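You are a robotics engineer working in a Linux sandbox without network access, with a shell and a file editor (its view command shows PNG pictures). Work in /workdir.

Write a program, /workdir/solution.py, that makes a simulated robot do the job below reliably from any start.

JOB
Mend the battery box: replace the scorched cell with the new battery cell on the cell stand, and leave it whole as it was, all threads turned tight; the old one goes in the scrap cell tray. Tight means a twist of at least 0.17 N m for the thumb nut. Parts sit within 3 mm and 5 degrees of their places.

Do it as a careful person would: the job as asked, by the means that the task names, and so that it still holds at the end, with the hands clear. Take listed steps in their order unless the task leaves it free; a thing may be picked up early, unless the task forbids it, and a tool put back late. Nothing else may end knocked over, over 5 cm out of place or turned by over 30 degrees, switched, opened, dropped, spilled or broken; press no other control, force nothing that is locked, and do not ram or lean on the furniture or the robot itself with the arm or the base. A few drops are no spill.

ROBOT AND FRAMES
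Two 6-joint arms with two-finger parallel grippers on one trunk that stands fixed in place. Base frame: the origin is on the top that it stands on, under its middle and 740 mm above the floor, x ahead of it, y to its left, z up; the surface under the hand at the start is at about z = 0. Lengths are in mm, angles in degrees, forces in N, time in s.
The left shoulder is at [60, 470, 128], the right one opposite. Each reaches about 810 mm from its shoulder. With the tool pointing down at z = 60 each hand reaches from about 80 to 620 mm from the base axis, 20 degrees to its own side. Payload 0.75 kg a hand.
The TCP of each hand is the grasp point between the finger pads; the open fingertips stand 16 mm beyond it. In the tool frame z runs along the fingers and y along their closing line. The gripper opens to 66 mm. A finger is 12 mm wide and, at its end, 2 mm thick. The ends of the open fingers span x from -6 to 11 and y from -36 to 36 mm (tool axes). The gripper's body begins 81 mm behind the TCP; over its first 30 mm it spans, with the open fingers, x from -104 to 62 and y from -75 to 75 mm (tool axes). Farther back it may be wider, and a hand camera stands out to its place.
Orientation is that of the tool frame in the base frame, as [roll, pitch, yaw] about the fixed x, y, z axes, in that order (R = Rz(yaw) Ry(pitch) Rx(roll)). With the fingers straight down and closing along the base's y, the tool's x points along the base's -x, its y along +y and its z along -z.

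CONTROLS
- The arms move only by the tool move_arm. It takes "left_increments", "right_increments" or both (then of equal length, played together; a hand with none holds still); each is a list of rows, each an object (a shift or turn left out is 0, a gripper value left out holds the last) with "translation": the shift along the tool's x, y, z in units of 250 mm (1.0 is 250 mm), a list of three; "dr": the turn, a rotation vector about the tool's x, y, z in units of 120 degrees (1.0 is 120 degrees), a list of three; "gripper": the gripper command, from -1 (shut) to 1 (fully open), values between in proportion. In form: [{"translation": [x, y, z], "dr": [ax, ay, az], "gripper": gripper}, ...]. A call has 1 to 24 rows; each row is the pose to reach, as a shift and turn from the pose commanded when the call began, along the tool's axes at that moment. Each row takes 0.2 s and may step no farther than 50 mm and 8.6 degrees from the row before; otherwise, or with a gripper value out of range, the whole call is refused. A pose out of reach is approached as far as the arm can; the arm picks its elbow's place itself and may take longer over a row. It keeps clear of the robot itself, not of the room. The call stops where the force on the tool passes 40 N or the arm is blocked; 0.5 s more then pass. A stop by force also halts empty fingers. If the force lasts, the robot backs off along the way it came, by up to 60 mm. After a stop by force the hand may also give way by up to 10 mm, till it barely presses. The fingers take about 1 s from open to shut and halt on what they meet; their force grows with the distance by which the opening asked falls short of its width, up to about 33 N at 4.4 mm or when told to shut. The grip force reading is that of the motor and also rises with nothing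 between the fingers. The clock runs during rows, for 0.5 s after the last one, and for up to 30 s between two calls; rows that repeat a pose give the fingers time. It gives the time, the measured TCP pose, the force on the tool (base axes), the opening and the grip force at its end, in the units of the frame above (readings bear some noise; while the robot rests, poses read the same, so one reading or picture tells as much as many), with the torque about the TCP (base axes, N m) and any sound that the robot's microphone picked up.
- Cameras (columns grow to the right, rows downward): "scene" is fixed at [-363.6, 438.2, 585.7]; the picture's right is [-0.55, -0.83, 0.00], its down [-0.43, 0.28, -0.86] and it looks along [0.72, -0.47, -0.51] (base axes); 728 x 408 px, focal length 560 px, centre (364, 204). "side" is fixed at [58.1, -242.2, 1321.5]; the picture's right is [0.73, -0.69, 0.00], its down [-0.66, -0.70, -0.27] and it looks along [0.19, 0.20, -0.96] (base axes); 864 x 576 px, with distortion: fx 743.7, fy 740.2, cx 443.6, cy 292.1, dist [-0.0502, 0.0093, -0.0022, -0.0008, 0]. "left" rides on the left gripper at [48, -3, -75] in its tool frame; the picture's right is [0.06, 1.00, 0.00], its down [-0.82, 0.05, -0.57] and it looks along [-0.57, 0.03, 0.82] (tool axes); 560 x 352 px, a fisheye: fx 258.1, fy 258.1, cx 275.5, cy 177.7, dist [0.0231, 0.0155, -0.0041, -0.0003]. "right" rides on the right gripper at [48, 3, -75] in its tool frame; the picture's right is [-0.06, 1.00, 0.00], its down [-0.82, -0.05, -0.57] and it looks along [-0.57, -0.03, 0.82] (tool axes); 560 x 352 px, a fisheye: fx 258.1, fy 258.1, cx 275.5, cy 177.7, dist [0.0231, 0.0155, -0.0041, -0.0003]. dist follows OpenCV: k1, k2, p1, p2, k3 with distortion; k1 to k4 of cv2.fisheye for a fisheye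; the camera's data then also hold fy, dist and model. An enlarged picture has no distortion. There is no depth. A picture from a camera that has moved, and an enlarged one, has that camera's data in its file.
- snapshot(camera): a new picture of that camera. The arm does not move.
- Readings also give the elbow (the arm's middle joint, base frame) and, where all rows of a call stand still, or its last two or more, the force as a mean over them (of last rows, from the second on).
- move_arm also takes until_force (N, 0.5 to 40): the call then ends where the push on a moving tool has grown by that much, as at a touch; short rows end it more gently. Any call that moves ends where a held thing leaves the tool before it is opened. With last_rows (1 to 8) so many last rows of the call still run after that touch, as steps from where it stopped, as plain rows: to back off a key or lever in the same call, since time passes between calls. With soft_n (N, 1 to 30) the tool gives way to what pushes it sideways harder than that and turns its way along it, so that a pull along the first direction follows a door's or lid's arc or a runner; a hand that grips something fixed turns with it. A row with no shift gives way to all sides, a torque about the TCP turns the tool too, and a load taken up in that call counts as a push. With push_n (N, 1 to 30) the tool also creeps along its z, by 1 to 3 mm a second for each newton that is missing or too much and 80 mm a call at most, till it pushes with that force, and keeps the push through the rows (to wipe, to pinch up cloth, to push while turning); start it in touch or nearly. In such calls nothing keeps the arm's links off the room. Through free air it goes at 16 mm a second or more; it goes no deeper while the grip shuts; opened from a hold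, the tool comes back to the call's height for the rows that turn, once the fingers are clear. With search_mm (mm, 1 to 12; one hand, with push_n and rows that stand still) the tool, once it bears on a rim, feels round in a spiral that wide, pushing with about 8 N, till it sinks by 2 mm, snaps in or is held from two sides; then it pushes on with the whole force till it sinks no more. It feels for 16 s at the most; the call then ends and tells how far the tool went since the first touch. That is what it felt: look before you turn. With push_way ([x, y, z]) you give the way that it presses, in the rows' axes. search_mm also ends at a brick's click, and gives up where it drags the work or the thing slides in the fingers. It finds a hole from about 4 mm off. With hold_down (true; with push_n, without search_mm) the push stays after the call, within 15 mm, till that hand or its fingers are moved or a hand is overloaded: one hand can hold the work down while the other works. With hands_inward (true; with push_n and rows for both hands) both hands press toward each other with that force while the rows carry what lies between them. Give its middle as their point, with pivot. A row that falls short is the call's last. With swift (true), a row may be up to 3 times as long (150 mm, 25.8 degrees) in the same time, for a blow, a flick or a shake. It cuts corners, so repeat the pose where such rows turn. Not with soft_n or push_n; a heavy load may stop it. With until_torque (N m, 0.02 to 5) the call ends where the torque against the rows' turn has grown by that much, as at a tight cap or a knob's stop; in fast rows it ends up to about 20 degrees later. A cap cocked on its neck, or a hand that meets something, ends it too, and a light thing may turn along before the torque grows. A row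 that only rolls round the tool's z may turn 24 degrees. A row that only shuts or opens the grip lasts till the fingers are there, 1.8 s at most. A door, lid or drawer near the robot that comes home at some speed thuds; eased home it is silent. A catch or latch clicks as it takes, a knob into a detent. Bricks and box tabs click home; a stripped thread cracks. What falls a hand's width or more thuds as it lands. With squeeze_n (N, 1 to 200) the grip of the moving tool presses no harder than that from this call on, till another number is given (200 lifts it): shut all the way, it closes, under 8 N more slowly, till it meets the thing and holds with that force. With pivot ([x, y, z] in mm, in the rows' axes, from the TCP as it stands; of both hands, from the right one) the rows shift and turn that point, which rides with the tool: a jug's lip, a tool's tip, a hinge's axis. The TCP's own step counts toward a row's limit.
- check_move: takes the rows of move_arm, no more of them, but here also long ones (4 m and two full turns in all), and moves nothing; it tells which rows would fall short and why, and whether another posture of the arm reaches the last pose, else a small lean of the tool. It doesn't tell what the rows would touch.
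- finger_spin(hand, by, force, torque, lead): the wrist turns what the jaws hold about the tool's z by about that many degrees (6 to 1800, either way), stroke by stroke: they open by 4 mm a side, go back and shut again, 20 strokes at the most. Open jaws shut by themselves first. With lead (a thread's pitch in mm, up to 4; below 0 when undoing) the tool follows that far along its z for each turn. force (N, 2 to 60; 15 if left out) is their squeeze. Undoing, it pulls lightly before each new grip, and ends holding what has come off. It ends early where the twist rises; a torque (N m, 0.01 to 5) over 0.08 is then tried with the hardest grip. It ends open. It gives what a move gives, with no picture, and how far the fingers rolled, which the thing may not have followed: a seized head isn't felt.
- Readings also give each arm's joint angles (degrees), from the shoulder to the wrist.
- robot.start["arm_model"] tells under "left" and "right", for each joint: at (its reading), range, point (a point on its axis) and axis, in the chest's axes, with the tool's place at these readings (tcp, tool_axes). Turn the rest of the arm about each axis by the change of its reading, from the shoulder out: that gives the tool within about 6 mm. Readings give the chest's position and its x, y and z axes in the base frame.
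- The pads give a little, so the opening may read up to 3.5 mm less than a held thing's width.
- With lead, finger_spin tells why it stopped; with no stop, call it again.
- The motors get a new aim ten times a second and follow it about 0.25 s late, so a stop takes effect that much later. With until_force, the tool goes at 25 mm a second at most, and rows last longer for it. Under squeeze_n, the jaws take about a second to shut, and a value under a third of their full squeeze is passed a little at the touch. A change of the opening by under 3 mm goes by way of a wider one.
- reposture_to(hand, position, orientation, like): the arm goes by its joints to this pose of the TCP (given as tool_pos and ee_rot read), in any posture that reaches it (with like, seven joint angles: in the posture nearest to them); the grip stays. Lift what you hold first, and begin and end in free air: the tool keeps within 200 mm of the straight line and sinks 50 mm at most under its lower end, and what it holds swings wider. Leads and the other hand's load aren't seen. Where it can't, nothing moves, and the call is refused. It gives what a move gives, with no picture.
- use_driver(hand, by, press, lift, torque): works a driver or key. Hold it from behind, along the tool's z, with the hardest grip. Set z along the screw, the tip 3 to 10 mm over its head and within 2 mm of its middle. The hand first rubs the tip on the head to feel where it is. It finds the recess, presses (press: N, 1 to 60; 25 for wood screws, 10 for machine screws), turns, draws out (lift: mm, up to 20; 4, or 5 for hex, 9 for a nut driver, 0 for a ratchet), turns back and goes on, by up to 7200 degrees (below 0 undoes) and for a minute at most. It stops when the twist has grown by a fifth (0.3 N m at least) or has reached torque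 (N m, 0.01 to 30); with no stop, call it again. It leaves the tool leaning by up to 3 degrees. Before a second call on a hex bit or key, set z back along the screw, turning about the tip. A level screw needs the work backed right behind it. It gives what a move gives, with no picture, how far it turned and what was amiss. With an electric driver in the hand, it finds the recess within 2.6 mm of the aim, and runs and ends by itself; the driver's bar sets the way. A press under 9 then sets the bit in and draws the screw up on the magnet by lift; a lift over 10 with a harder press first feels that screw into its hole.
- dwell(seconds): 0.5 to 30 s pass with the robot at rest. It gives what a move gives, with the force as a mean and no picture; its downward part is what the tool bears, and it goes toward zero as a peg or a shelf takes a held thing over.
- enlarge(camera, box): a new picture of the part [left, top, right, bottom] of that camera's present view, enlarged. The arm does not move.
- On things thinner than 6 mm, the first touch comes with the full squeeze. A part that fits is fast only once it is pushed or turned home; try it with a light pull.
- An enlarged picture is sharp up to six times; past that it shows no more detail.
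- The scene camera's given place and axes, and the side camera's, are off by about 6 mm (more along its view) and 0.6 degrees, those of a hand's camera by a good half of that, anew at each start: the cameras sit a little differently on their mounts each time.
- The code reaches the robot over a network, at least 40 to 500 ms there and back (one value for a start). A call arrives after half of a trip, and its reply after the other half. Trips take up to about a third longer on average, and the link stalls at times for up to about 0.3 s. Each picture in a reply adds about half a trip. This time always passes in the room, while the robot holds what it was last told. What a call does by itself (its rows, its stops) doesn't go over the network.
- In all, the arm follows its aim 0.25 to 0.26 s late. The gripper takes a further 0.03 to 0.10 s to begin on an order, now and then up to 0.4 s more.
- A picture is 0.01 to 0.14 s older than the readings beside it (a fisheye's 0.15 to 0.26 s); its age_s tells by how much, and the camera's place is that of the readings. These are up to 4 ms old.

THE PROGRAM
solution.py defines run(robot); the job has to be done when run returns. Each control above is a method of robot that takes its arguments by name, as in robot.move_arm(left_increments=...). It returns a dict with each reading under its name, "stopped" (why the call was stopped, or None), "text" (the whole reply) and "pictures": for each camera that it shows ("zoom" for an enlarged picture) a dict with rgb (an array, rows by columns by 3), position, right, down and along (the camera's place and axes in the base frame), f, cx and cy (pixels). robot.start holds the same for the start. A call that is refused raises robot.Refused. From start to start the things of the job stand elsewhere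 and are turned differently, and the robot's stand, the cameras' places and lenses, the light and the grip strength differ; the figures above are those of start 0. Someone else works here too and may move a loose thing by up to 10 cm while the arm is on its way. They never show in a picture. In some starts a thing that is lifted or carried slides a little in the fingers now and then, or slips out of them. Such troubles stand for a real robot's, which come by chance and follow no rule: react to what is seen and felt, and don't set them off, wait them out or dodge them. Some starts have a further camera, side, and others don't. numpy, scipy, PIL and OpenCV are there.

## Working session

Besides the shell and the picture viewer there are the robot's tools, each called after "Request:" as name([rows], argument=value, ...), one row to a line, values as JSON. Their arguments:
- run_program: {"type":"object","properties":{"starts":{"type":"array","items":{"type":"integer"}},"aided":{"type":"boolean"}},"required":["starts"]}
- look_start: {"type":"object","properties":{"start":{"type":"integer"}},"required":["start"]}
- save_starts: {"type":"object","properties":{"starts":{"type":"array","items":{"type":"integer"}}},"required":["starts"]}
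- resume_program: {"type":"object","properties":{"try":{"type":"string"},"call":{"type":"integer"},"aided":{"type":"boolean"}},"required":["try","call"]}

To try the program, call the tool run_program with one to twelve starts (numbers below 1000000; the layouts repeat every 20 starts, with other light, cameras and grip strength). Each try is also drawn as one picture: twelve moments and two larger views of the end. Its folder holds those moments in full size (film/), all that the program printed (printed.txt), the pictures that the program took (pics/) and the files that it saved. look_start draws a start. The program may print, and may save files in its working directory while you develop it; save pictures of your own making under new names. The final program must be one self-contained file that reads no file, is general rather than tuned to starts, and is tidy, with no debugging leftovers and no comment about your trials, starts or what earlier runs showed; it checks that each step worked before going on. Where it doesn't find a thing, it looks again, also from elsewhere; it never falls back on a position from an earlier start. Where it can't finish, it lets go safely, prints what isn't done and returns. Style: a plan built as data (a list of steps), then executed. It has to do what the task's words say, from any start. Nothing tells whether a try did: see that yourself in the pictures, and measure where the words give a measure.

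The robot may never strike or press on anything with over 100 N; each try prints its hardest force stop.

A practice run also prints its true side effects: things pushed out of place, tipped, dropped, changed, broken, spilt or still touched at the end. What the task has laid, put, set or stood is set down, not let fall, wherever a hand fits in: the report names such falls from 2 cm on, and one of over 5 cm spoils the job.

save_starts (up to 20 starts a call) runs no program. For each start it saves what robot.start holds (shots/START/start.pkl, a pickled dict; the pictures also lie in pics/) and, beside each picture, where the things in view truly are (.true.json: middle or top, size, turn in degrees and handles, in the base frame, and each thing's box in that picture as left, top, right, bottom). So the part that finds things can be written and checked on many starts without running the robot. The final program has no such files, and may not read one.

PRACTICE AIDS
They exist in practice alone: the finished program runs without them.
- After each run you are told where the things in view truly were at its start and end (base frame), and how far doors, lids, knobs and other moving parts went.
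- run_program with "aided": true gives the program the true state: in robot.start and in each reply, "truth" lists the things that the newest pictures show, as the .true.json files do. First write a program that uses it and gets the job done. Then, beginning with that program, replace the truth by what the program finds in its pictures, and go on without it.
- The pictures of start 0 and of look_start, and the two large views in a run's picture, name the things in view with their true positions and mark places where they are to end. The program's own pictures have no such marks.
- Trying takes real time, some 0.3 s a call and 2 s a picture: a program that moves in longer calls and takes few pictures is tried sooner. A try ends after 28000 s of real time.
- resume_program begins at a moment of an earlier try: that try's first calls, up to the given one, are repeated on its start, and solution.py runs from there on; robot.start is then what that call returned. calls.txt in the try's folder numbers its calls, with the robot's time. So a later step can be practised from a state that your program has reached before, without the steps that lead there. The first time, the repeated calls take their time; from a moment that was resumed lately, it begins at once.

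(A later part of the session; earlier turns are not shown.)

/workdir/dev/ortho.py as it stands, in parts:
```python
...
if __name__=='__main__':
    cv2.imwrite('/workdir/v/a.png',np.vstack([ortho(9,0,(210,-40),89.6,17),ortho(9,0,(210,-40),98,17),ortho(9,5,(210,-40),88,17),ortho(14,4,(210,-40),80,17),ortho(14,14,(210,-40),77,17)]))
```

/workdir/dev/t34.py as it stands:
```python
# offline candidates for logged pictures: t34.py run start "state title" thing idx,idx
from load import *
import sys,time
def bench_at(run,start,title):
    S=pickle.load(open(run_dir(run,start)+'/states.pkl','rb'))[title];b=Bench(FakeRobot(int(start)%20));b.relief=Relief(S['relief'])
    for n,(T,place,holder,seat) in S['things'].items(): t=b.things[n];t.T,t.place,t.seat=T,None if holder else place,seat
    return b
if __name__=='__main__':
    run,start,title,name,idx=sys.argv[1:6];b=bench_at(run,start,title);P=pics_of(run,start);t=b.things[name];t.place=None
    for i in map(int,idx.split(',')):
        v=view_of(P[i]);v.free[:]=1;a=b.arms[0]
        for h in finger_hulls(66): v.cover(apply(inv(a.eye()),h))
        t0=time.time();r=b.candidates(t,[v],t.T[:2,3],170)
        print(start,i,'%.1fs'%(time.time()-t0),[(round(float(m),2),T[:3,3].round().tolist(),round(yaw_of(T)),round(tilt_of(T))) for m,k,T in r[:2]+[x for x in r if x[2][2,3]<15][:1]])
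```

Request:
run_program(starts=[700,701,702,703,704,705,706,707,708,709,712,713])

```text
start 700: the program ran to its end; ended at 1564 s after 1020 calls; force stops 0; side effects: none; picture: runs/034_start700/film.png
truly, at the start (base frame, mm): battery cell middle [142.0, -82.0, 33.0], turned 170.0 degrees; battery hood middle [310.0, -40.0, 63.0], turned -90.0 degrees; thumb nut middle [310.0, 26.0, 109.0], turned -90.0 degrees; thumb nut middle [310.0, -106.0, 109.0], turned -90.0 degrees; scrap cell tray top [290.0, 290.0, 3.0], turned -90.0 degrees; cell carrier middle [310.0, -40.0, 60.0], turned -90.0 degrees; battery box leaflet middle [546.0, -71.0, 133.0], turned -71.0 degrees; cell stand middle [250.0, -280.0, 9.0], turned -90.0 degrees; scrap cell tray middle [290.0, 290.0, 15.0], turned -90.0 degrees; steel weight middle [35.0, 160.0, 10.0], turned -92.0 degrees
truly, at the end (base frame, mm): battery cell middle [310.0, -62.0, 45.0], turned -172.0 degrees; battery hood middle [310.0, -40.0, 63.0], turned -90.0 degrees; thumb nut middle [311.0, 26.0, 109.0], turned 29.0 degrees; thumb nut middle [310.0, -106.0, 109.0], turned 158.0 degrees; scorched cell middle [291.0, 290.0, 37.0], turned -70.0 degrees; scrap cell tray top [290.0, 290.0, 3.0], turned -90.0 degrees; scrap cell tray middle [290.0, 290.0, 15.0], turned -90.0 degrees; cell stand middle [250.0, -280.0, 9.0], turned -90.0 degrees
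put back the board: the board is not seen where it should be
Done: the cell is replaced, the box closed and both nuts are tight.

start 701: the program ran to its end; ended at 1529 s after 1025 calls; force stops 0; side effects: none; picture: runs/034_start701/film.png
truly, at the start (base frame, mm): battery cell middle [180.0, -132.0, 33.0], turned -143.0 degrees; battery hood middle [260.0, -40.0, 63.0], turned -90.0 degrees; thumb nut middle [260.0, 26.0, 109.0], turned -90.0 degrees; thumb nut middle [260.0, -106.0, 109.0], turned -90.0 degrees; scrap cell tray top [240.0, 290.0, 3.0], turned -90.0 degrees; battery box leaflet middle [496.0, 84.0, 133.0], turned -86.0 degrees; scrap cell tray middle [240.0, 290.0, 15.0], turned -90.0 degrees; cell carrier middle [260.0, -40.0, 60.0], turned -90.0 degrees; cell stand middle [200.0, -280.0, 9.0], turned -90.0 degrees; steel weight middle [-15.0, 160.0, 10.0], turned -92.0 degrees
truly, at the end (base frame, mm): battery cell middle [259.0, -63.0, 45.0], turned -116.0 degrees; battery hood middle [260.0, -41.0, 63.0], turned -91.0 degrees; thumb nut middle [261.0, 26.0, 109.0], turned 62.0 degrees; thumb nut middle [260.0, -106.0, 109.0], turned 140.0 degrees; scorched cell middle [239.0, 290.0, 37.0], turned -130.0 degrees; scrap cell tray top [240.0, 290.0, 3.0], turned -90.0 degrees; scrap cell tray middle [240.0, 290.0, 15.0], turned -90.0 degrees; cell stand middle [200.0, -280.0, 9.0], turned -90.0 degrees
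Done: the cell is replaced, the box closed and both nuts are tight.

start 702: the program ran to its end; ended at 1536 s after 1010 calls; force stops 0; side effects: none; picture: runs/034_start702/film.png
truly, at the start (base frame, mm): battery cell middle [178.0, -207.0, 33.0], turned -66.0 degrees; battery hood middle [310.0, 10.0, 63.0], turned -90.0 degrees; thumb nut middle [310.0, 76.0, 109.0], turned -90.0 degrees; thumb nut middle [310.0, -56.0, 109.0], turned -90.0 degrees; scrap cell tray top [290.0, 340.0, 3.0], turned -90.0 degrees; battery box leaflet middle [499.0, -125.0, 133.0], turned -84.0 degrees; cell carrier middle [310.0, 10.0, 60.0], turned -90.0 degrees; cell stand middle [250.0, -230.0, 9.0], turned -90.0 degrees; scrap cell tray middle [290.0, 340.0, 15.0], turned -90.0 degrees; steel weight middle [35.0, 210.0, 10.0], turned -92.0 degrees
truly, at the end (base frame, mm): battery cell middle [310.0, -12.0, 45.0], turned -49.0 degrees; battery hood middle [309.0, 10.0, 63.0], turned -90.0 degrees; thumb nut middle [310.0, 76.0, 109.0], turned -18.0 degrees; thumb nut middle [310.0, -56.0, 109.0], turned 158.0 degrees; scorched cell middle [289.0, 341.0, 37.0], turned -30.0 degrees; scrap cell tray top [290.0, 340.0, 3.0], turned -90.0 degrees; scrap cell tray middle [290.0, 340.0, 15.0], turned -90.0 degrees; cell stand middle [250.0, -230.0, 9.0], turned -90.0 degrees
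Done: the cell is replaced, the box closed and both nuts are tight.

start 703: the program ran to its end; ended at 1715 s after 974 calls; force stops 0; side effects: none; picture: runs/034_start703/film.png
truly, at the start (base frame, mm): battery cell middle [268.0, -173.0, 33.0], turned 84.0 degrees; battery hood middle [210.0, -40.0, 63.0], turned -90.0 degrees; thumb nut middle [210.0, 26.0, 109.0], turned -90.0 degrees; thumb nut middle [210.0, -106.0, 109.0], turned -90.0 degrees; scrap cell tray top [190.0, 290.0, 3.0], turned -90.0 degrees; battery box leaflet middle [447.0, 42.0, 133.0], turned -73.0 degrees; cell carrier middle [210.0, -40.0, 60.0], turned -90.0 degrees; scrap cell tray middle [190.0, 290.0, 15.0], turned -90.0 degrees; cell stand middle [150.0, -280.0, 9.0], turned -90.0 degrees
truly, at the end (base frame, mm): battery cell middle [210.0, -64.0, 45.0], turned 122.0 degrees; battery hood middle [210.0, -41.0, 63.0], turned -90.0 degrees; thumb nut middle [210.0, 26.0, 109.0], turned -173.0 degrees; thumb nut middle [210.0, -106.0, 109.0], turned -20.0 degrees; scorched cell middle [190.0, 290.0, 37.0], turned -130.0 degrees; scrap cell tray top [190.0, 290.0, 3.0], turned -90.0 degrees; scrap cell tray middle [190.0, 290.0, 15.0], turned -90.0 degrees; cell stand middle [150.0, -280.0, 9.0], turned -90.0 degrees
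Done: the cell is replaced, the box closed and both nuts are tight.

start 704: the program ran to its end; ended at 1520 s after 987 calls; force stops 0; side effects: none; picture: runs/034_start704/film.png
truly, at the start (base frame, mm): battery cell middle [227.0, -236.0, 33.0], turned -121.0 degrees; battery hood middle [160.0, -90.0, 63.0], turned -90.0 degrees; thumb nut middle [160.0, -24.0, 109.0], turned -90.0 degrees; thumb nut middle [160.0, -156.0, 109.0], turned -90.0 degrees; scrap cell tray top [140.0, 240.0, 3.0], turned -90.0 degrees; battery box leaflet middle [382.0, -170.0, 133.0], turned -91.0 degrees; cell carrier middle [160.0, -90.0, 60.0], turned -90.0 degrees; cell stand middle [100.0, -330.0, 9.0], turned -90.0 degrees
truly, at the end (base frame, mm): battery cell middle [160.0, -113.0, 45.0], turned 158.0 degrees; battery hood middle [160.0, -90.0, 63.0], turned -90.0 degrees; thumb nut middle [161.0, -24.0, 109.0], turned -17.0 degrees; thumb nut middle [159.0, -156.0, 109.0], turned -17.0 degrees; scorched cell middle [140.0, 239.0, 37.0], turned 148.0 degrees; scrap cell tray top [140.0, 240.0, 3.0], turned -90.0 degrees; cell stand middle [100.0, -330.0, 9.0], turned -90.0 degrees; battery box leaflet middle [382.0, -170.0, 133.0], turned -91.0 degrees; scrap cell tray middle [140.0, 240.0, 15.0], turned -90.0 degrees
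Done: the cell is replaced, the box closed and both nuts are tight.

start 705: the program ran to its end; ended at 1703 s after 1009 calls; force stops 0; side effects: none; picture: runs/034_start705/film.png
truly, at the start (base frame, mm): battery cell middle [115.0, -69.0, 33.0], turned -177.0 degrees; battery hood middle [210.0, -90.0, 63.0], turned -90.0 degrees; thumb nut middle [210.0, -24.0, 109.0], turned -90.0 degrees; thumb nut middle [210.0, -156.0, 109.0], turned -90.0 degrees; scrap cell tray top [190.0, 240.0, 3.0], turned -90.0 degrees; battery box leaflet middle [417.0, -230.0, 133.0], turned -110.0 degrees; cell carrier middle [210.0, -90.0, 60.0], turned -90.0 degrees; scrap cell tray middle [190.0, 240.0, 15.0], turned -90.0 degrees; cell stand middle [150.0, -330.0, 9.0], turned -90.0 degrees; steel weight middle [-65.0, 110.0, 10.0], turned -92.0 degrees
truly, at the end (base frame, mm): battery cell middle [210.0, -112.0, 45.0], turned -156.0 degrees; battery hood middle [210.0, -90.0, 63.0], turned -90.0 degrees; thumb nut middle [211.0, -24.0, 109.0], turned -30.0 degrees; thumb nut middle [209.0, -156.0, 109.0], turned -17.0 degrees; scorched cell middle [190.0, 240.0, 37.0], turned -110.0 degrees; scrap cell tray top [190.0, 240.0, 3.0], turned -90.0 degrees; cell stand middle [150.0, -330.0, 9.0], turned -90.0 degrees; battery box leaflet middle [417.0, -230.0, 133.0], turned -110.0 degrees; scrap cell tray middle [190.0, 240.0, 15.0], turned -90.0 degrees
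Done: the cell is replaced, the box closed and both nuts are tight.

start 706: the program ran to its end; ended at 1751 s after 954 calls; force stops 0; side effects: none; picture: runs/034_start706/film.png
truly, at the start (base frame, mm): battery cell middle [219.0, -232.0, 33.0], turned 147.0 degrees; battery hood middle [210.0, -90.0, 63.0], turned -90.0 degrees; thumb nut middle [210.0, -24.0, 109.0], turned -90.0 degrees; thumb nut middle [210.0, -156.0, 109.0], turned -90.0 degrees; scrap cell tray top [190.0, 240.0, 3.0], turned -90.0 degrees; cell carrier middle [210.0, -90.0, 60.0], turned -90.0 degrees; battery box leaflet middle [502.0, 18.0, 133.0], turned -96.0 degrees; scrap cell tray middle [190.0, 240.0, 15.0], turned -90.0 degrees; cell stand middle [150.0, -330.0, 9.0], turned -90.0 degrees; steel weight middle [-65.0, 110.0, 10.0], turned -92.0 degrees
truly, at the end (base frame, mm): battery cell middle [210.0, -113.0, 45.0], turned -173.0 degrees; battery hood middle [210.0, -89.0, 63.0], turned -90.0 degrees; thumb nut middle [211.0, -24.0, 109.0], turned -13.0 degrees; thumb nut middle [209.0, -156.0, 109.0], turned -22.0 degrees; scorched cell middle [190.0, 240.0, 37.0], turned -130.0 degrees; scrap cell tray top [190.0, 240.0, 3.0], turned -90.0 degrees; cell stand middle [150.0, -330.0, 9.0], turned -90.0 degrees; scrap cell tray middle [190.0, 240.0, 15.0], turned -90.0 degrees
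Done: the cell is replaced, the box closed and both nuts are tight.

start 707: the program ran to its end; ended at 1480 s after 976 calls; force stops 0; side effects: none; picture: runs/034_start707/film.png
truly, at the start (base frame, mm): battery cell middle [53.0, -131.0, 33.0], turned 78.0 degrees; battery hood middle [160.0, -90.0, 63.0], turned -90.0 degrees; thumb nut middle [160.0, -24.0, 109.0], turned -90.0 degrees; thumb nut middle [160.0, -156.0, 109.0], turned -90.0 degrees; scrap cell tray top [140.0, 240.0, 3.0], turned -90.0 degrees; battery box leaflet middle [360.0, -179.0, 133.0], turned -74.0 degrees; cell stand middle [100.0, -330.0, 9.0], turned -90.0 degrees; cell carrier middle [160.0, -90.0, 60.0], turned -90.0 degrees; scrap cell tray middle [140.0, 240.0, 15.0], turned -90.0 degrees
truly, at the end (base frame, mm): battery cell middle [160.0, -112.0, 45.0], turned 78.0 degrees; battery hood middle [160.0, -89.0, 63.0], turned -90.0 degrees; thumb nut middle [161.0, -24.0, 109.0], turned -18.0 degrees; thumb nut middle [160.0, -156.0, 109.0], turned -15.0 degrees; scorched cell middle [139.0, 241.0, 37.0], turned -62.0 degrees; scrap cell tray top [140.0, 240.0, 3.0], turned -90.0 degrees; cell stand middle [100.0, -330.0, 9.0], turned -90.0 degrees; battery box leaflet middle [360.0, -179.0, 133.0], turned -74.0 degrees; scrap cell tray middle [140.0, 240.0, 15.0], turned -90.0 degrees
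Done: the cell is replaced, the box closed and both nuts are tight.

start 708: the program ran to its end; ended at 1700 s after 956 calls; force stops 0; side effects: none; picture: runs/034_start708/film.png
truly, at the start (base frame, mm): battery cell middle [233.0, -103.0, 33.0], turned 39.0 degrees; battery hood middle [110.0, -40.0, 63.0], turned -90.0 degrees; thumb nut middle [110.0, 26.0, 109.0], turned -90.0 degrees; thumb nut middle [110.0, -106.0, 109.0], turned -90.0 degrees; scrap cell tray top [90.0, 290.0, 3.0], turned -90.0 degrees; battery box leaflet middle [373.0, -171.0, 133.0], turned -92.0 degrees; cell carrier middle [110.0, -40.0, 60.0], turned -90.0 degrees; scrap cell tray middle [90.0, 290.0, 15.0], turned -90.0 degrees
truly, at the end (base frame, mm): battery cell middle [110.0, -63.0, 45.0], turned -37.0 degrees; battery hood middle [110.0, -39.0, 63.0], turned -90.0 degrees; thumb nut middle [111.0, 26.0, 109.0], turned 48.0 degrees; thumb nut middle [109.0, -106.0, 109.0], turned -20.0 degrees; scorched cell middle [97.0, 288.0, 37.0], turned -70.0 degrees; scrap cell tray top [90.0, 290.0, 3.0], turned -90.0 degrees; battery box leaflet middle [373.0, -171.0, 133.0], turned -92.0 degrees; scrap cell tray middle [90.0, 290.0, 15.0], turned -90.0 degrees; cell stand middle [50.0, -280.0, 9.0], turned -90.0 degrees
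put back the hood: the hood is not seen where it should be
Done: the cell is replaced, the box closed and both nuts are tight.

start 709: the program ran to its end; ended at 1496 s after 951 calls; force stops 0; side effects: none; picture: runs/034_start709/film.png
truly, at the start (base frame, mm): battery cell middle [335.0, -53.0, 33.0], turned 150.0 degrees; battery hood middle [210.0, -90.0, 63.0], turned -90.0 degrees; thumb nut middle [210.0, -24.0, 109.0], turned -90.0 degrees; thumb nut middle [210.0, -156.0, 109.0], turned -90.0 degrees; scrap cell tray top [190.0, 240.0, 3.0], turned -90.0 degrees; cell stand middle [150.0, -330.0, 9.0], turned -90.0 degrees; cell carrier middle [210.0, -90.0, 60.0], turned -90.0 degrees; battery box leaflet middle [506.0, -58.0, 133.0], turned -96.0 degrees; scrap cell tray middle [190.0, 240.0, 15.0], turned -90.0 degrees; fan yoke middle [355.0, 845.0, 56.0], turned -90.0 degrees
truly, at the end (base frame, mm): battery cell middle [210.0, -113.0, 45.0], turned -170.0 degrees; battery hood middle [210.0, -91.0, 63.0], turned -90.0 degrees; thumb nut middle [211.0, -24.0, 109.0], turned 44.0 degrees; thumb nut middle [209.0, -156.0, 109.0], turned -20.0 degrees; scorched cell middle [191.0, 238.0, 37.0], turned -50.0 degrees; scrap cell tray top [190.0, 240.0, 3.0], turned -90.0 degrees; cell stand middle [150.0, -330.0, 9.0], turned -90.0 degrees; scrap cell tray middle [190.0, 240.0, 15.0], turned -90.0 degrees
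Done: the cell is replaced, the box closed and both nuts are tight.

start 712: the program ran to its end; ended at 1583 s after 980 calls; force stops 0; side effects: none; picture: runs/034_start712/film.png
truly, at the start (base frame, mm): battery cell middle [339.0, -268.0, 33.0], turned -19.0 degrees; battery hood middle [310.0, -90.0, 63.0], turned -90.0 degrees; thumb nut middle [310.0, -24.0, 109.0], turned -90.0 degrees; thumb nut middle [310.0, -156.0, 109.0], turned -90.0 degrees; scrap cell tray top [290.0, 240.0, 3.0], turned -90.0 degrees; battery box leaflet middle [541.0, -213.0, 133.0], turned -72.0 degrees; cell stand middle [250.0, -330.0, 9.0], turned -90.0 degrees; cell carrier middle [310.0, -90.0, 60.0], turned -90.0 degrees; scrap cell tray middle [290.0, 240.0, 15.0], turned -90.0 degrees; steel weight middle [35.0, 110.0, 10.0], turned -92.0 degrees
truly, at the end (base frame, mm): battery cell middle [310.0, -112.0, 45.0], turned 22.0 degrees; battery hood middle [309.0, -89.0, 63.0], turned -90.0 degrees; thumb nut middle [310.0, -24.0, 109.0], turned -36.0 degrees; thumb nut middle [309.0, -156.0, 109.0], turned -23.0 degrees; scorched cell middle [289.0, 240.0, 37.0], turned -50.0 degrees; scrap cell tray top [290.0, 240.0, 3.0], turned -90.0 degrees; cell stand middle [250.0, -330.0, 9.0], turned -90.0 degrees; scrap cell tray middle [290.0, 240.0, 15.0], turned -90.0 degrees; battery box leaflet middle [541.0, -213.0, 133.0], turned -72.0 degrees
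Done: the cell is replaced, the box closed and both nuts are tight.

start 713: the program ran to its end; ended at 1571 s after 995 calls; force stops 0; side effects: none; picture: runs/034_start713/film.png
truly, at the start (base frame, mm): battery cell middle [88.0, -163.0, 33.0], turned 5.0 degrees; battery hood middle [210.0, -90.0, 63.0], turned -90.0 degrees; thumb nut middle [210.0, -24.0, 109.0], turned -90.0 degrees; thumb nut middle [210.0, -156.0, 109.0], turned -90.0 degrees; scrap cell tray top [190.0, 240.0, 3.0], turned -90.0 degrees; cell carrier middle [210.0, -90.0, 60.0], turned -90.0 degrees; cell stand middle [150.0, -330.0, 9.0], turned -90.0 degrees; battery box leaflet middle [448.0, -5.0, 133.0], turned -103.0 degrees; scrap cell tray middle [190.0, 240.0, 15.0], turned -90.0 degrees
truly, at the end (base frame, mm): battery cell middle [210.0, -112.0, 45.0], turned 5.0 degrees; battery hood middle [210.0, -89.0, 63.0], turned -90.0 degrees; thumb nut middle [211.0, -24.0, 109.0], turned -56.0 degrees; thumb nut middle [210.0, -156.0, 109.0], turned 126.0 degrees; scorched cell middle [190.0, 239.0, 37.0], turned -90.0 degrees; scrap cell tray top [190.0, 240.0, 3.0], turned -90.0 degrees; cell stand middle [150.0, -330.0, 9.0], turned -90.0 degrees; scrap cell tray middle [190.0, 240.0, 15.0], turned -90.0 degrees
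put back the spacer: the spacer is not seen where it should be
Done: the cell is replaced, the box closed and both nuts are tight.
```

View /workdir/runs/034_start708/film.png

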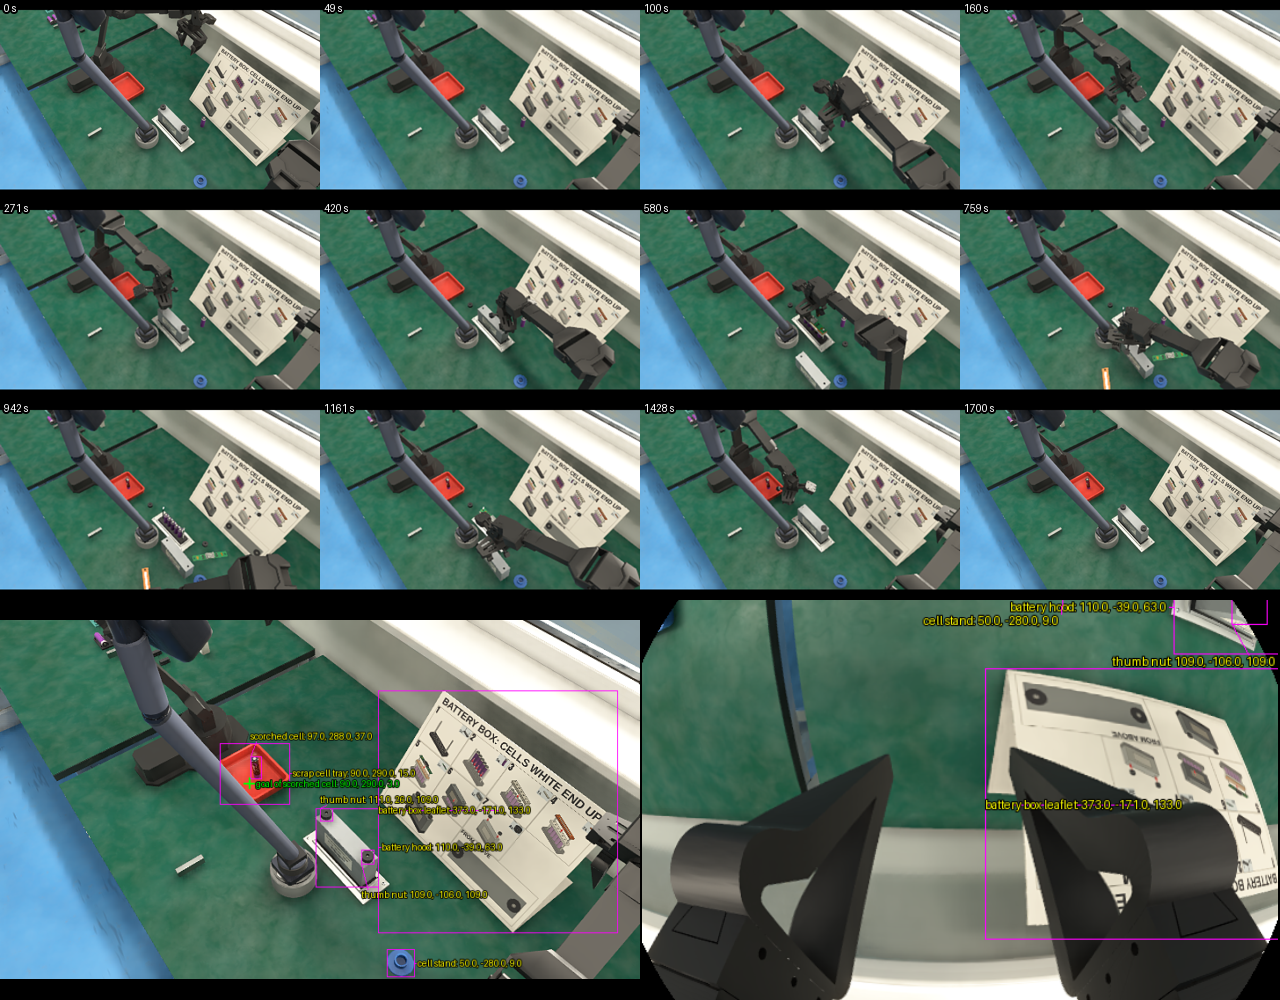

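```bash
cd /workdir; ls runs/034_start708; cat runs/034_start708/printed.txt; tail -42 runs/034_start708/calls.txt | cut -c1-200
```

```text
calls.txt
film
film.png
pics
printed.txt
solution.py
put back the hood: the hood is not seen where it should be
Done: the cell is replaced, the box closed and both nuts are tight.
915 1633.9 s move_arm
916 1634.9 s move_arm
917 1640.5 s move_arm
918 1642.8 s move_arm
919 1644.1 s dwell
920 1644.4 s enlarge
921 1647.0 s move_arm
922 1649.1 s move_arm
923 1650.6 s move_arm
924 1651.8 s move_arm
925 1652.8 s move_arm
926 1653.8 s move_arm
927 1654.7 s move_arm
928 1655.7 s move_arm
929 1656.9 s move_arm
930 1658.2 s dwell
931 1658.5 s enlarge
932 1660.5 s move_arm
933 1661.8 s move_arm
934 1663.2 s move_arm
935 1664.6 s move_arm
936 1666.0 s move_arm
937 1667.4 s move_arm
938 1668.8 s move_arm
939 1670.8 s move_arm
940 1672.3 s move_arm
941 1673.7 s move_arm
942 1675.1 s move_arm
943 1676.5 s move_arm
944 1677.9 s move_arm
945 1679.3 s move_arm
946 1680.7 s move_arm
947 1682.1 s move_arm
948 1683.5 s move_arm
949 1684.9 s move_arm
950 1686.7 s move_arm
951 1688.3 s move_arm
952 1689.6 s dwell
953 1689.9 s enlarge
954 1695.8 s move_arm
955 1698.3 s move_arm
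956 1699.7 s move_arm
```

```bash
cd /workdir; ls runs/034_start700/pics | wc -l; ls runs/034_start700/pics | head -5; ls runs/034_start700/pics | sed -n 60,100p | tr '\n' ' '; ls runs/034_start700/film; cd dev; nohup nice python3 dry2.py 2 46 0.5 > /tmp/dry2.txt 2>&1 &
```

```text
330
000_left.json
000_left.png
000_right.json
000_right.png
000_scene.json
083_right.png 087_zoom.json 087_zoom.png 089_right.json 089_right.png 093_zoom.json 093_zoom.png 095_right.json 095_right.png 1010_zoom.json 1010_zoom.png 101_zoom.json 101_zoom.png 1034_zoom.json 1034_zoom.png 1038_zoom.json 1038_zoom.png 103_left.json 103_left.png 1048_zoom.json 1048_zoom.png 1058_zoom.json 1058_zoom.png 107_zoom.json 107_zoom.png 1081_zoom.json 1081_zoom.png 109_left.json 109_left.png 113_zoom.json 113_zoom.png 115_left.json 115_left.png 118_zoom.json 118_zoom.png 120_left.json 120_left.png 124_zoom.json 124_zoom.png 126_zoom.json 126_zoom.png 00_0s.png
01_52s.png
02_89s.png
03_155s.png
04_250s.png
05_393s.png
06_539s.png
07_741s.png
08_918s.png
09_1128s.png
10_1319s.png
11_1564s.png
```

```bash
cd /workdir; cat > /tmp/sheet.py <<'EOF'
import sys,glob,cv2,numpy as np,os
d=sys.argv[1];a,b=int(sys.argv[2]),int(sys.argv[3])
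fs=sorted(glob.glob(d+'/pics/*_zoom.png'),key=lambda f:int(os.path.basename(f).split('_')[0]))[a:b]
ims=[]
for f in fs:
    im=cv2.imread(f);s=min(200/im.shape[1],150/im.shape[0]);im=cv2.resize(im,None,fx=s,fy=s,interpolation=cv2.INTER_AREA)
    c=np.zeros((150,200,3),np.uint8);c[:im.shape[0],:im.shape[1]]=im;cv2.putText(c,os.path.basename(f).split('_')[0],(2,14),0,.5,(0,255,255),1);ims.append(c)
while len(ims)%8: ims.append(ims[0]*0)
cv2.imwrite('/workdir/v/a.png',np.vstack([np.hstack(ims[i:i+8]) for i in range(0,len(ims),8)]))
EOF
python3 /tmp/sheet.py runs/034_start700 62 118
```

```text
(no output)
```

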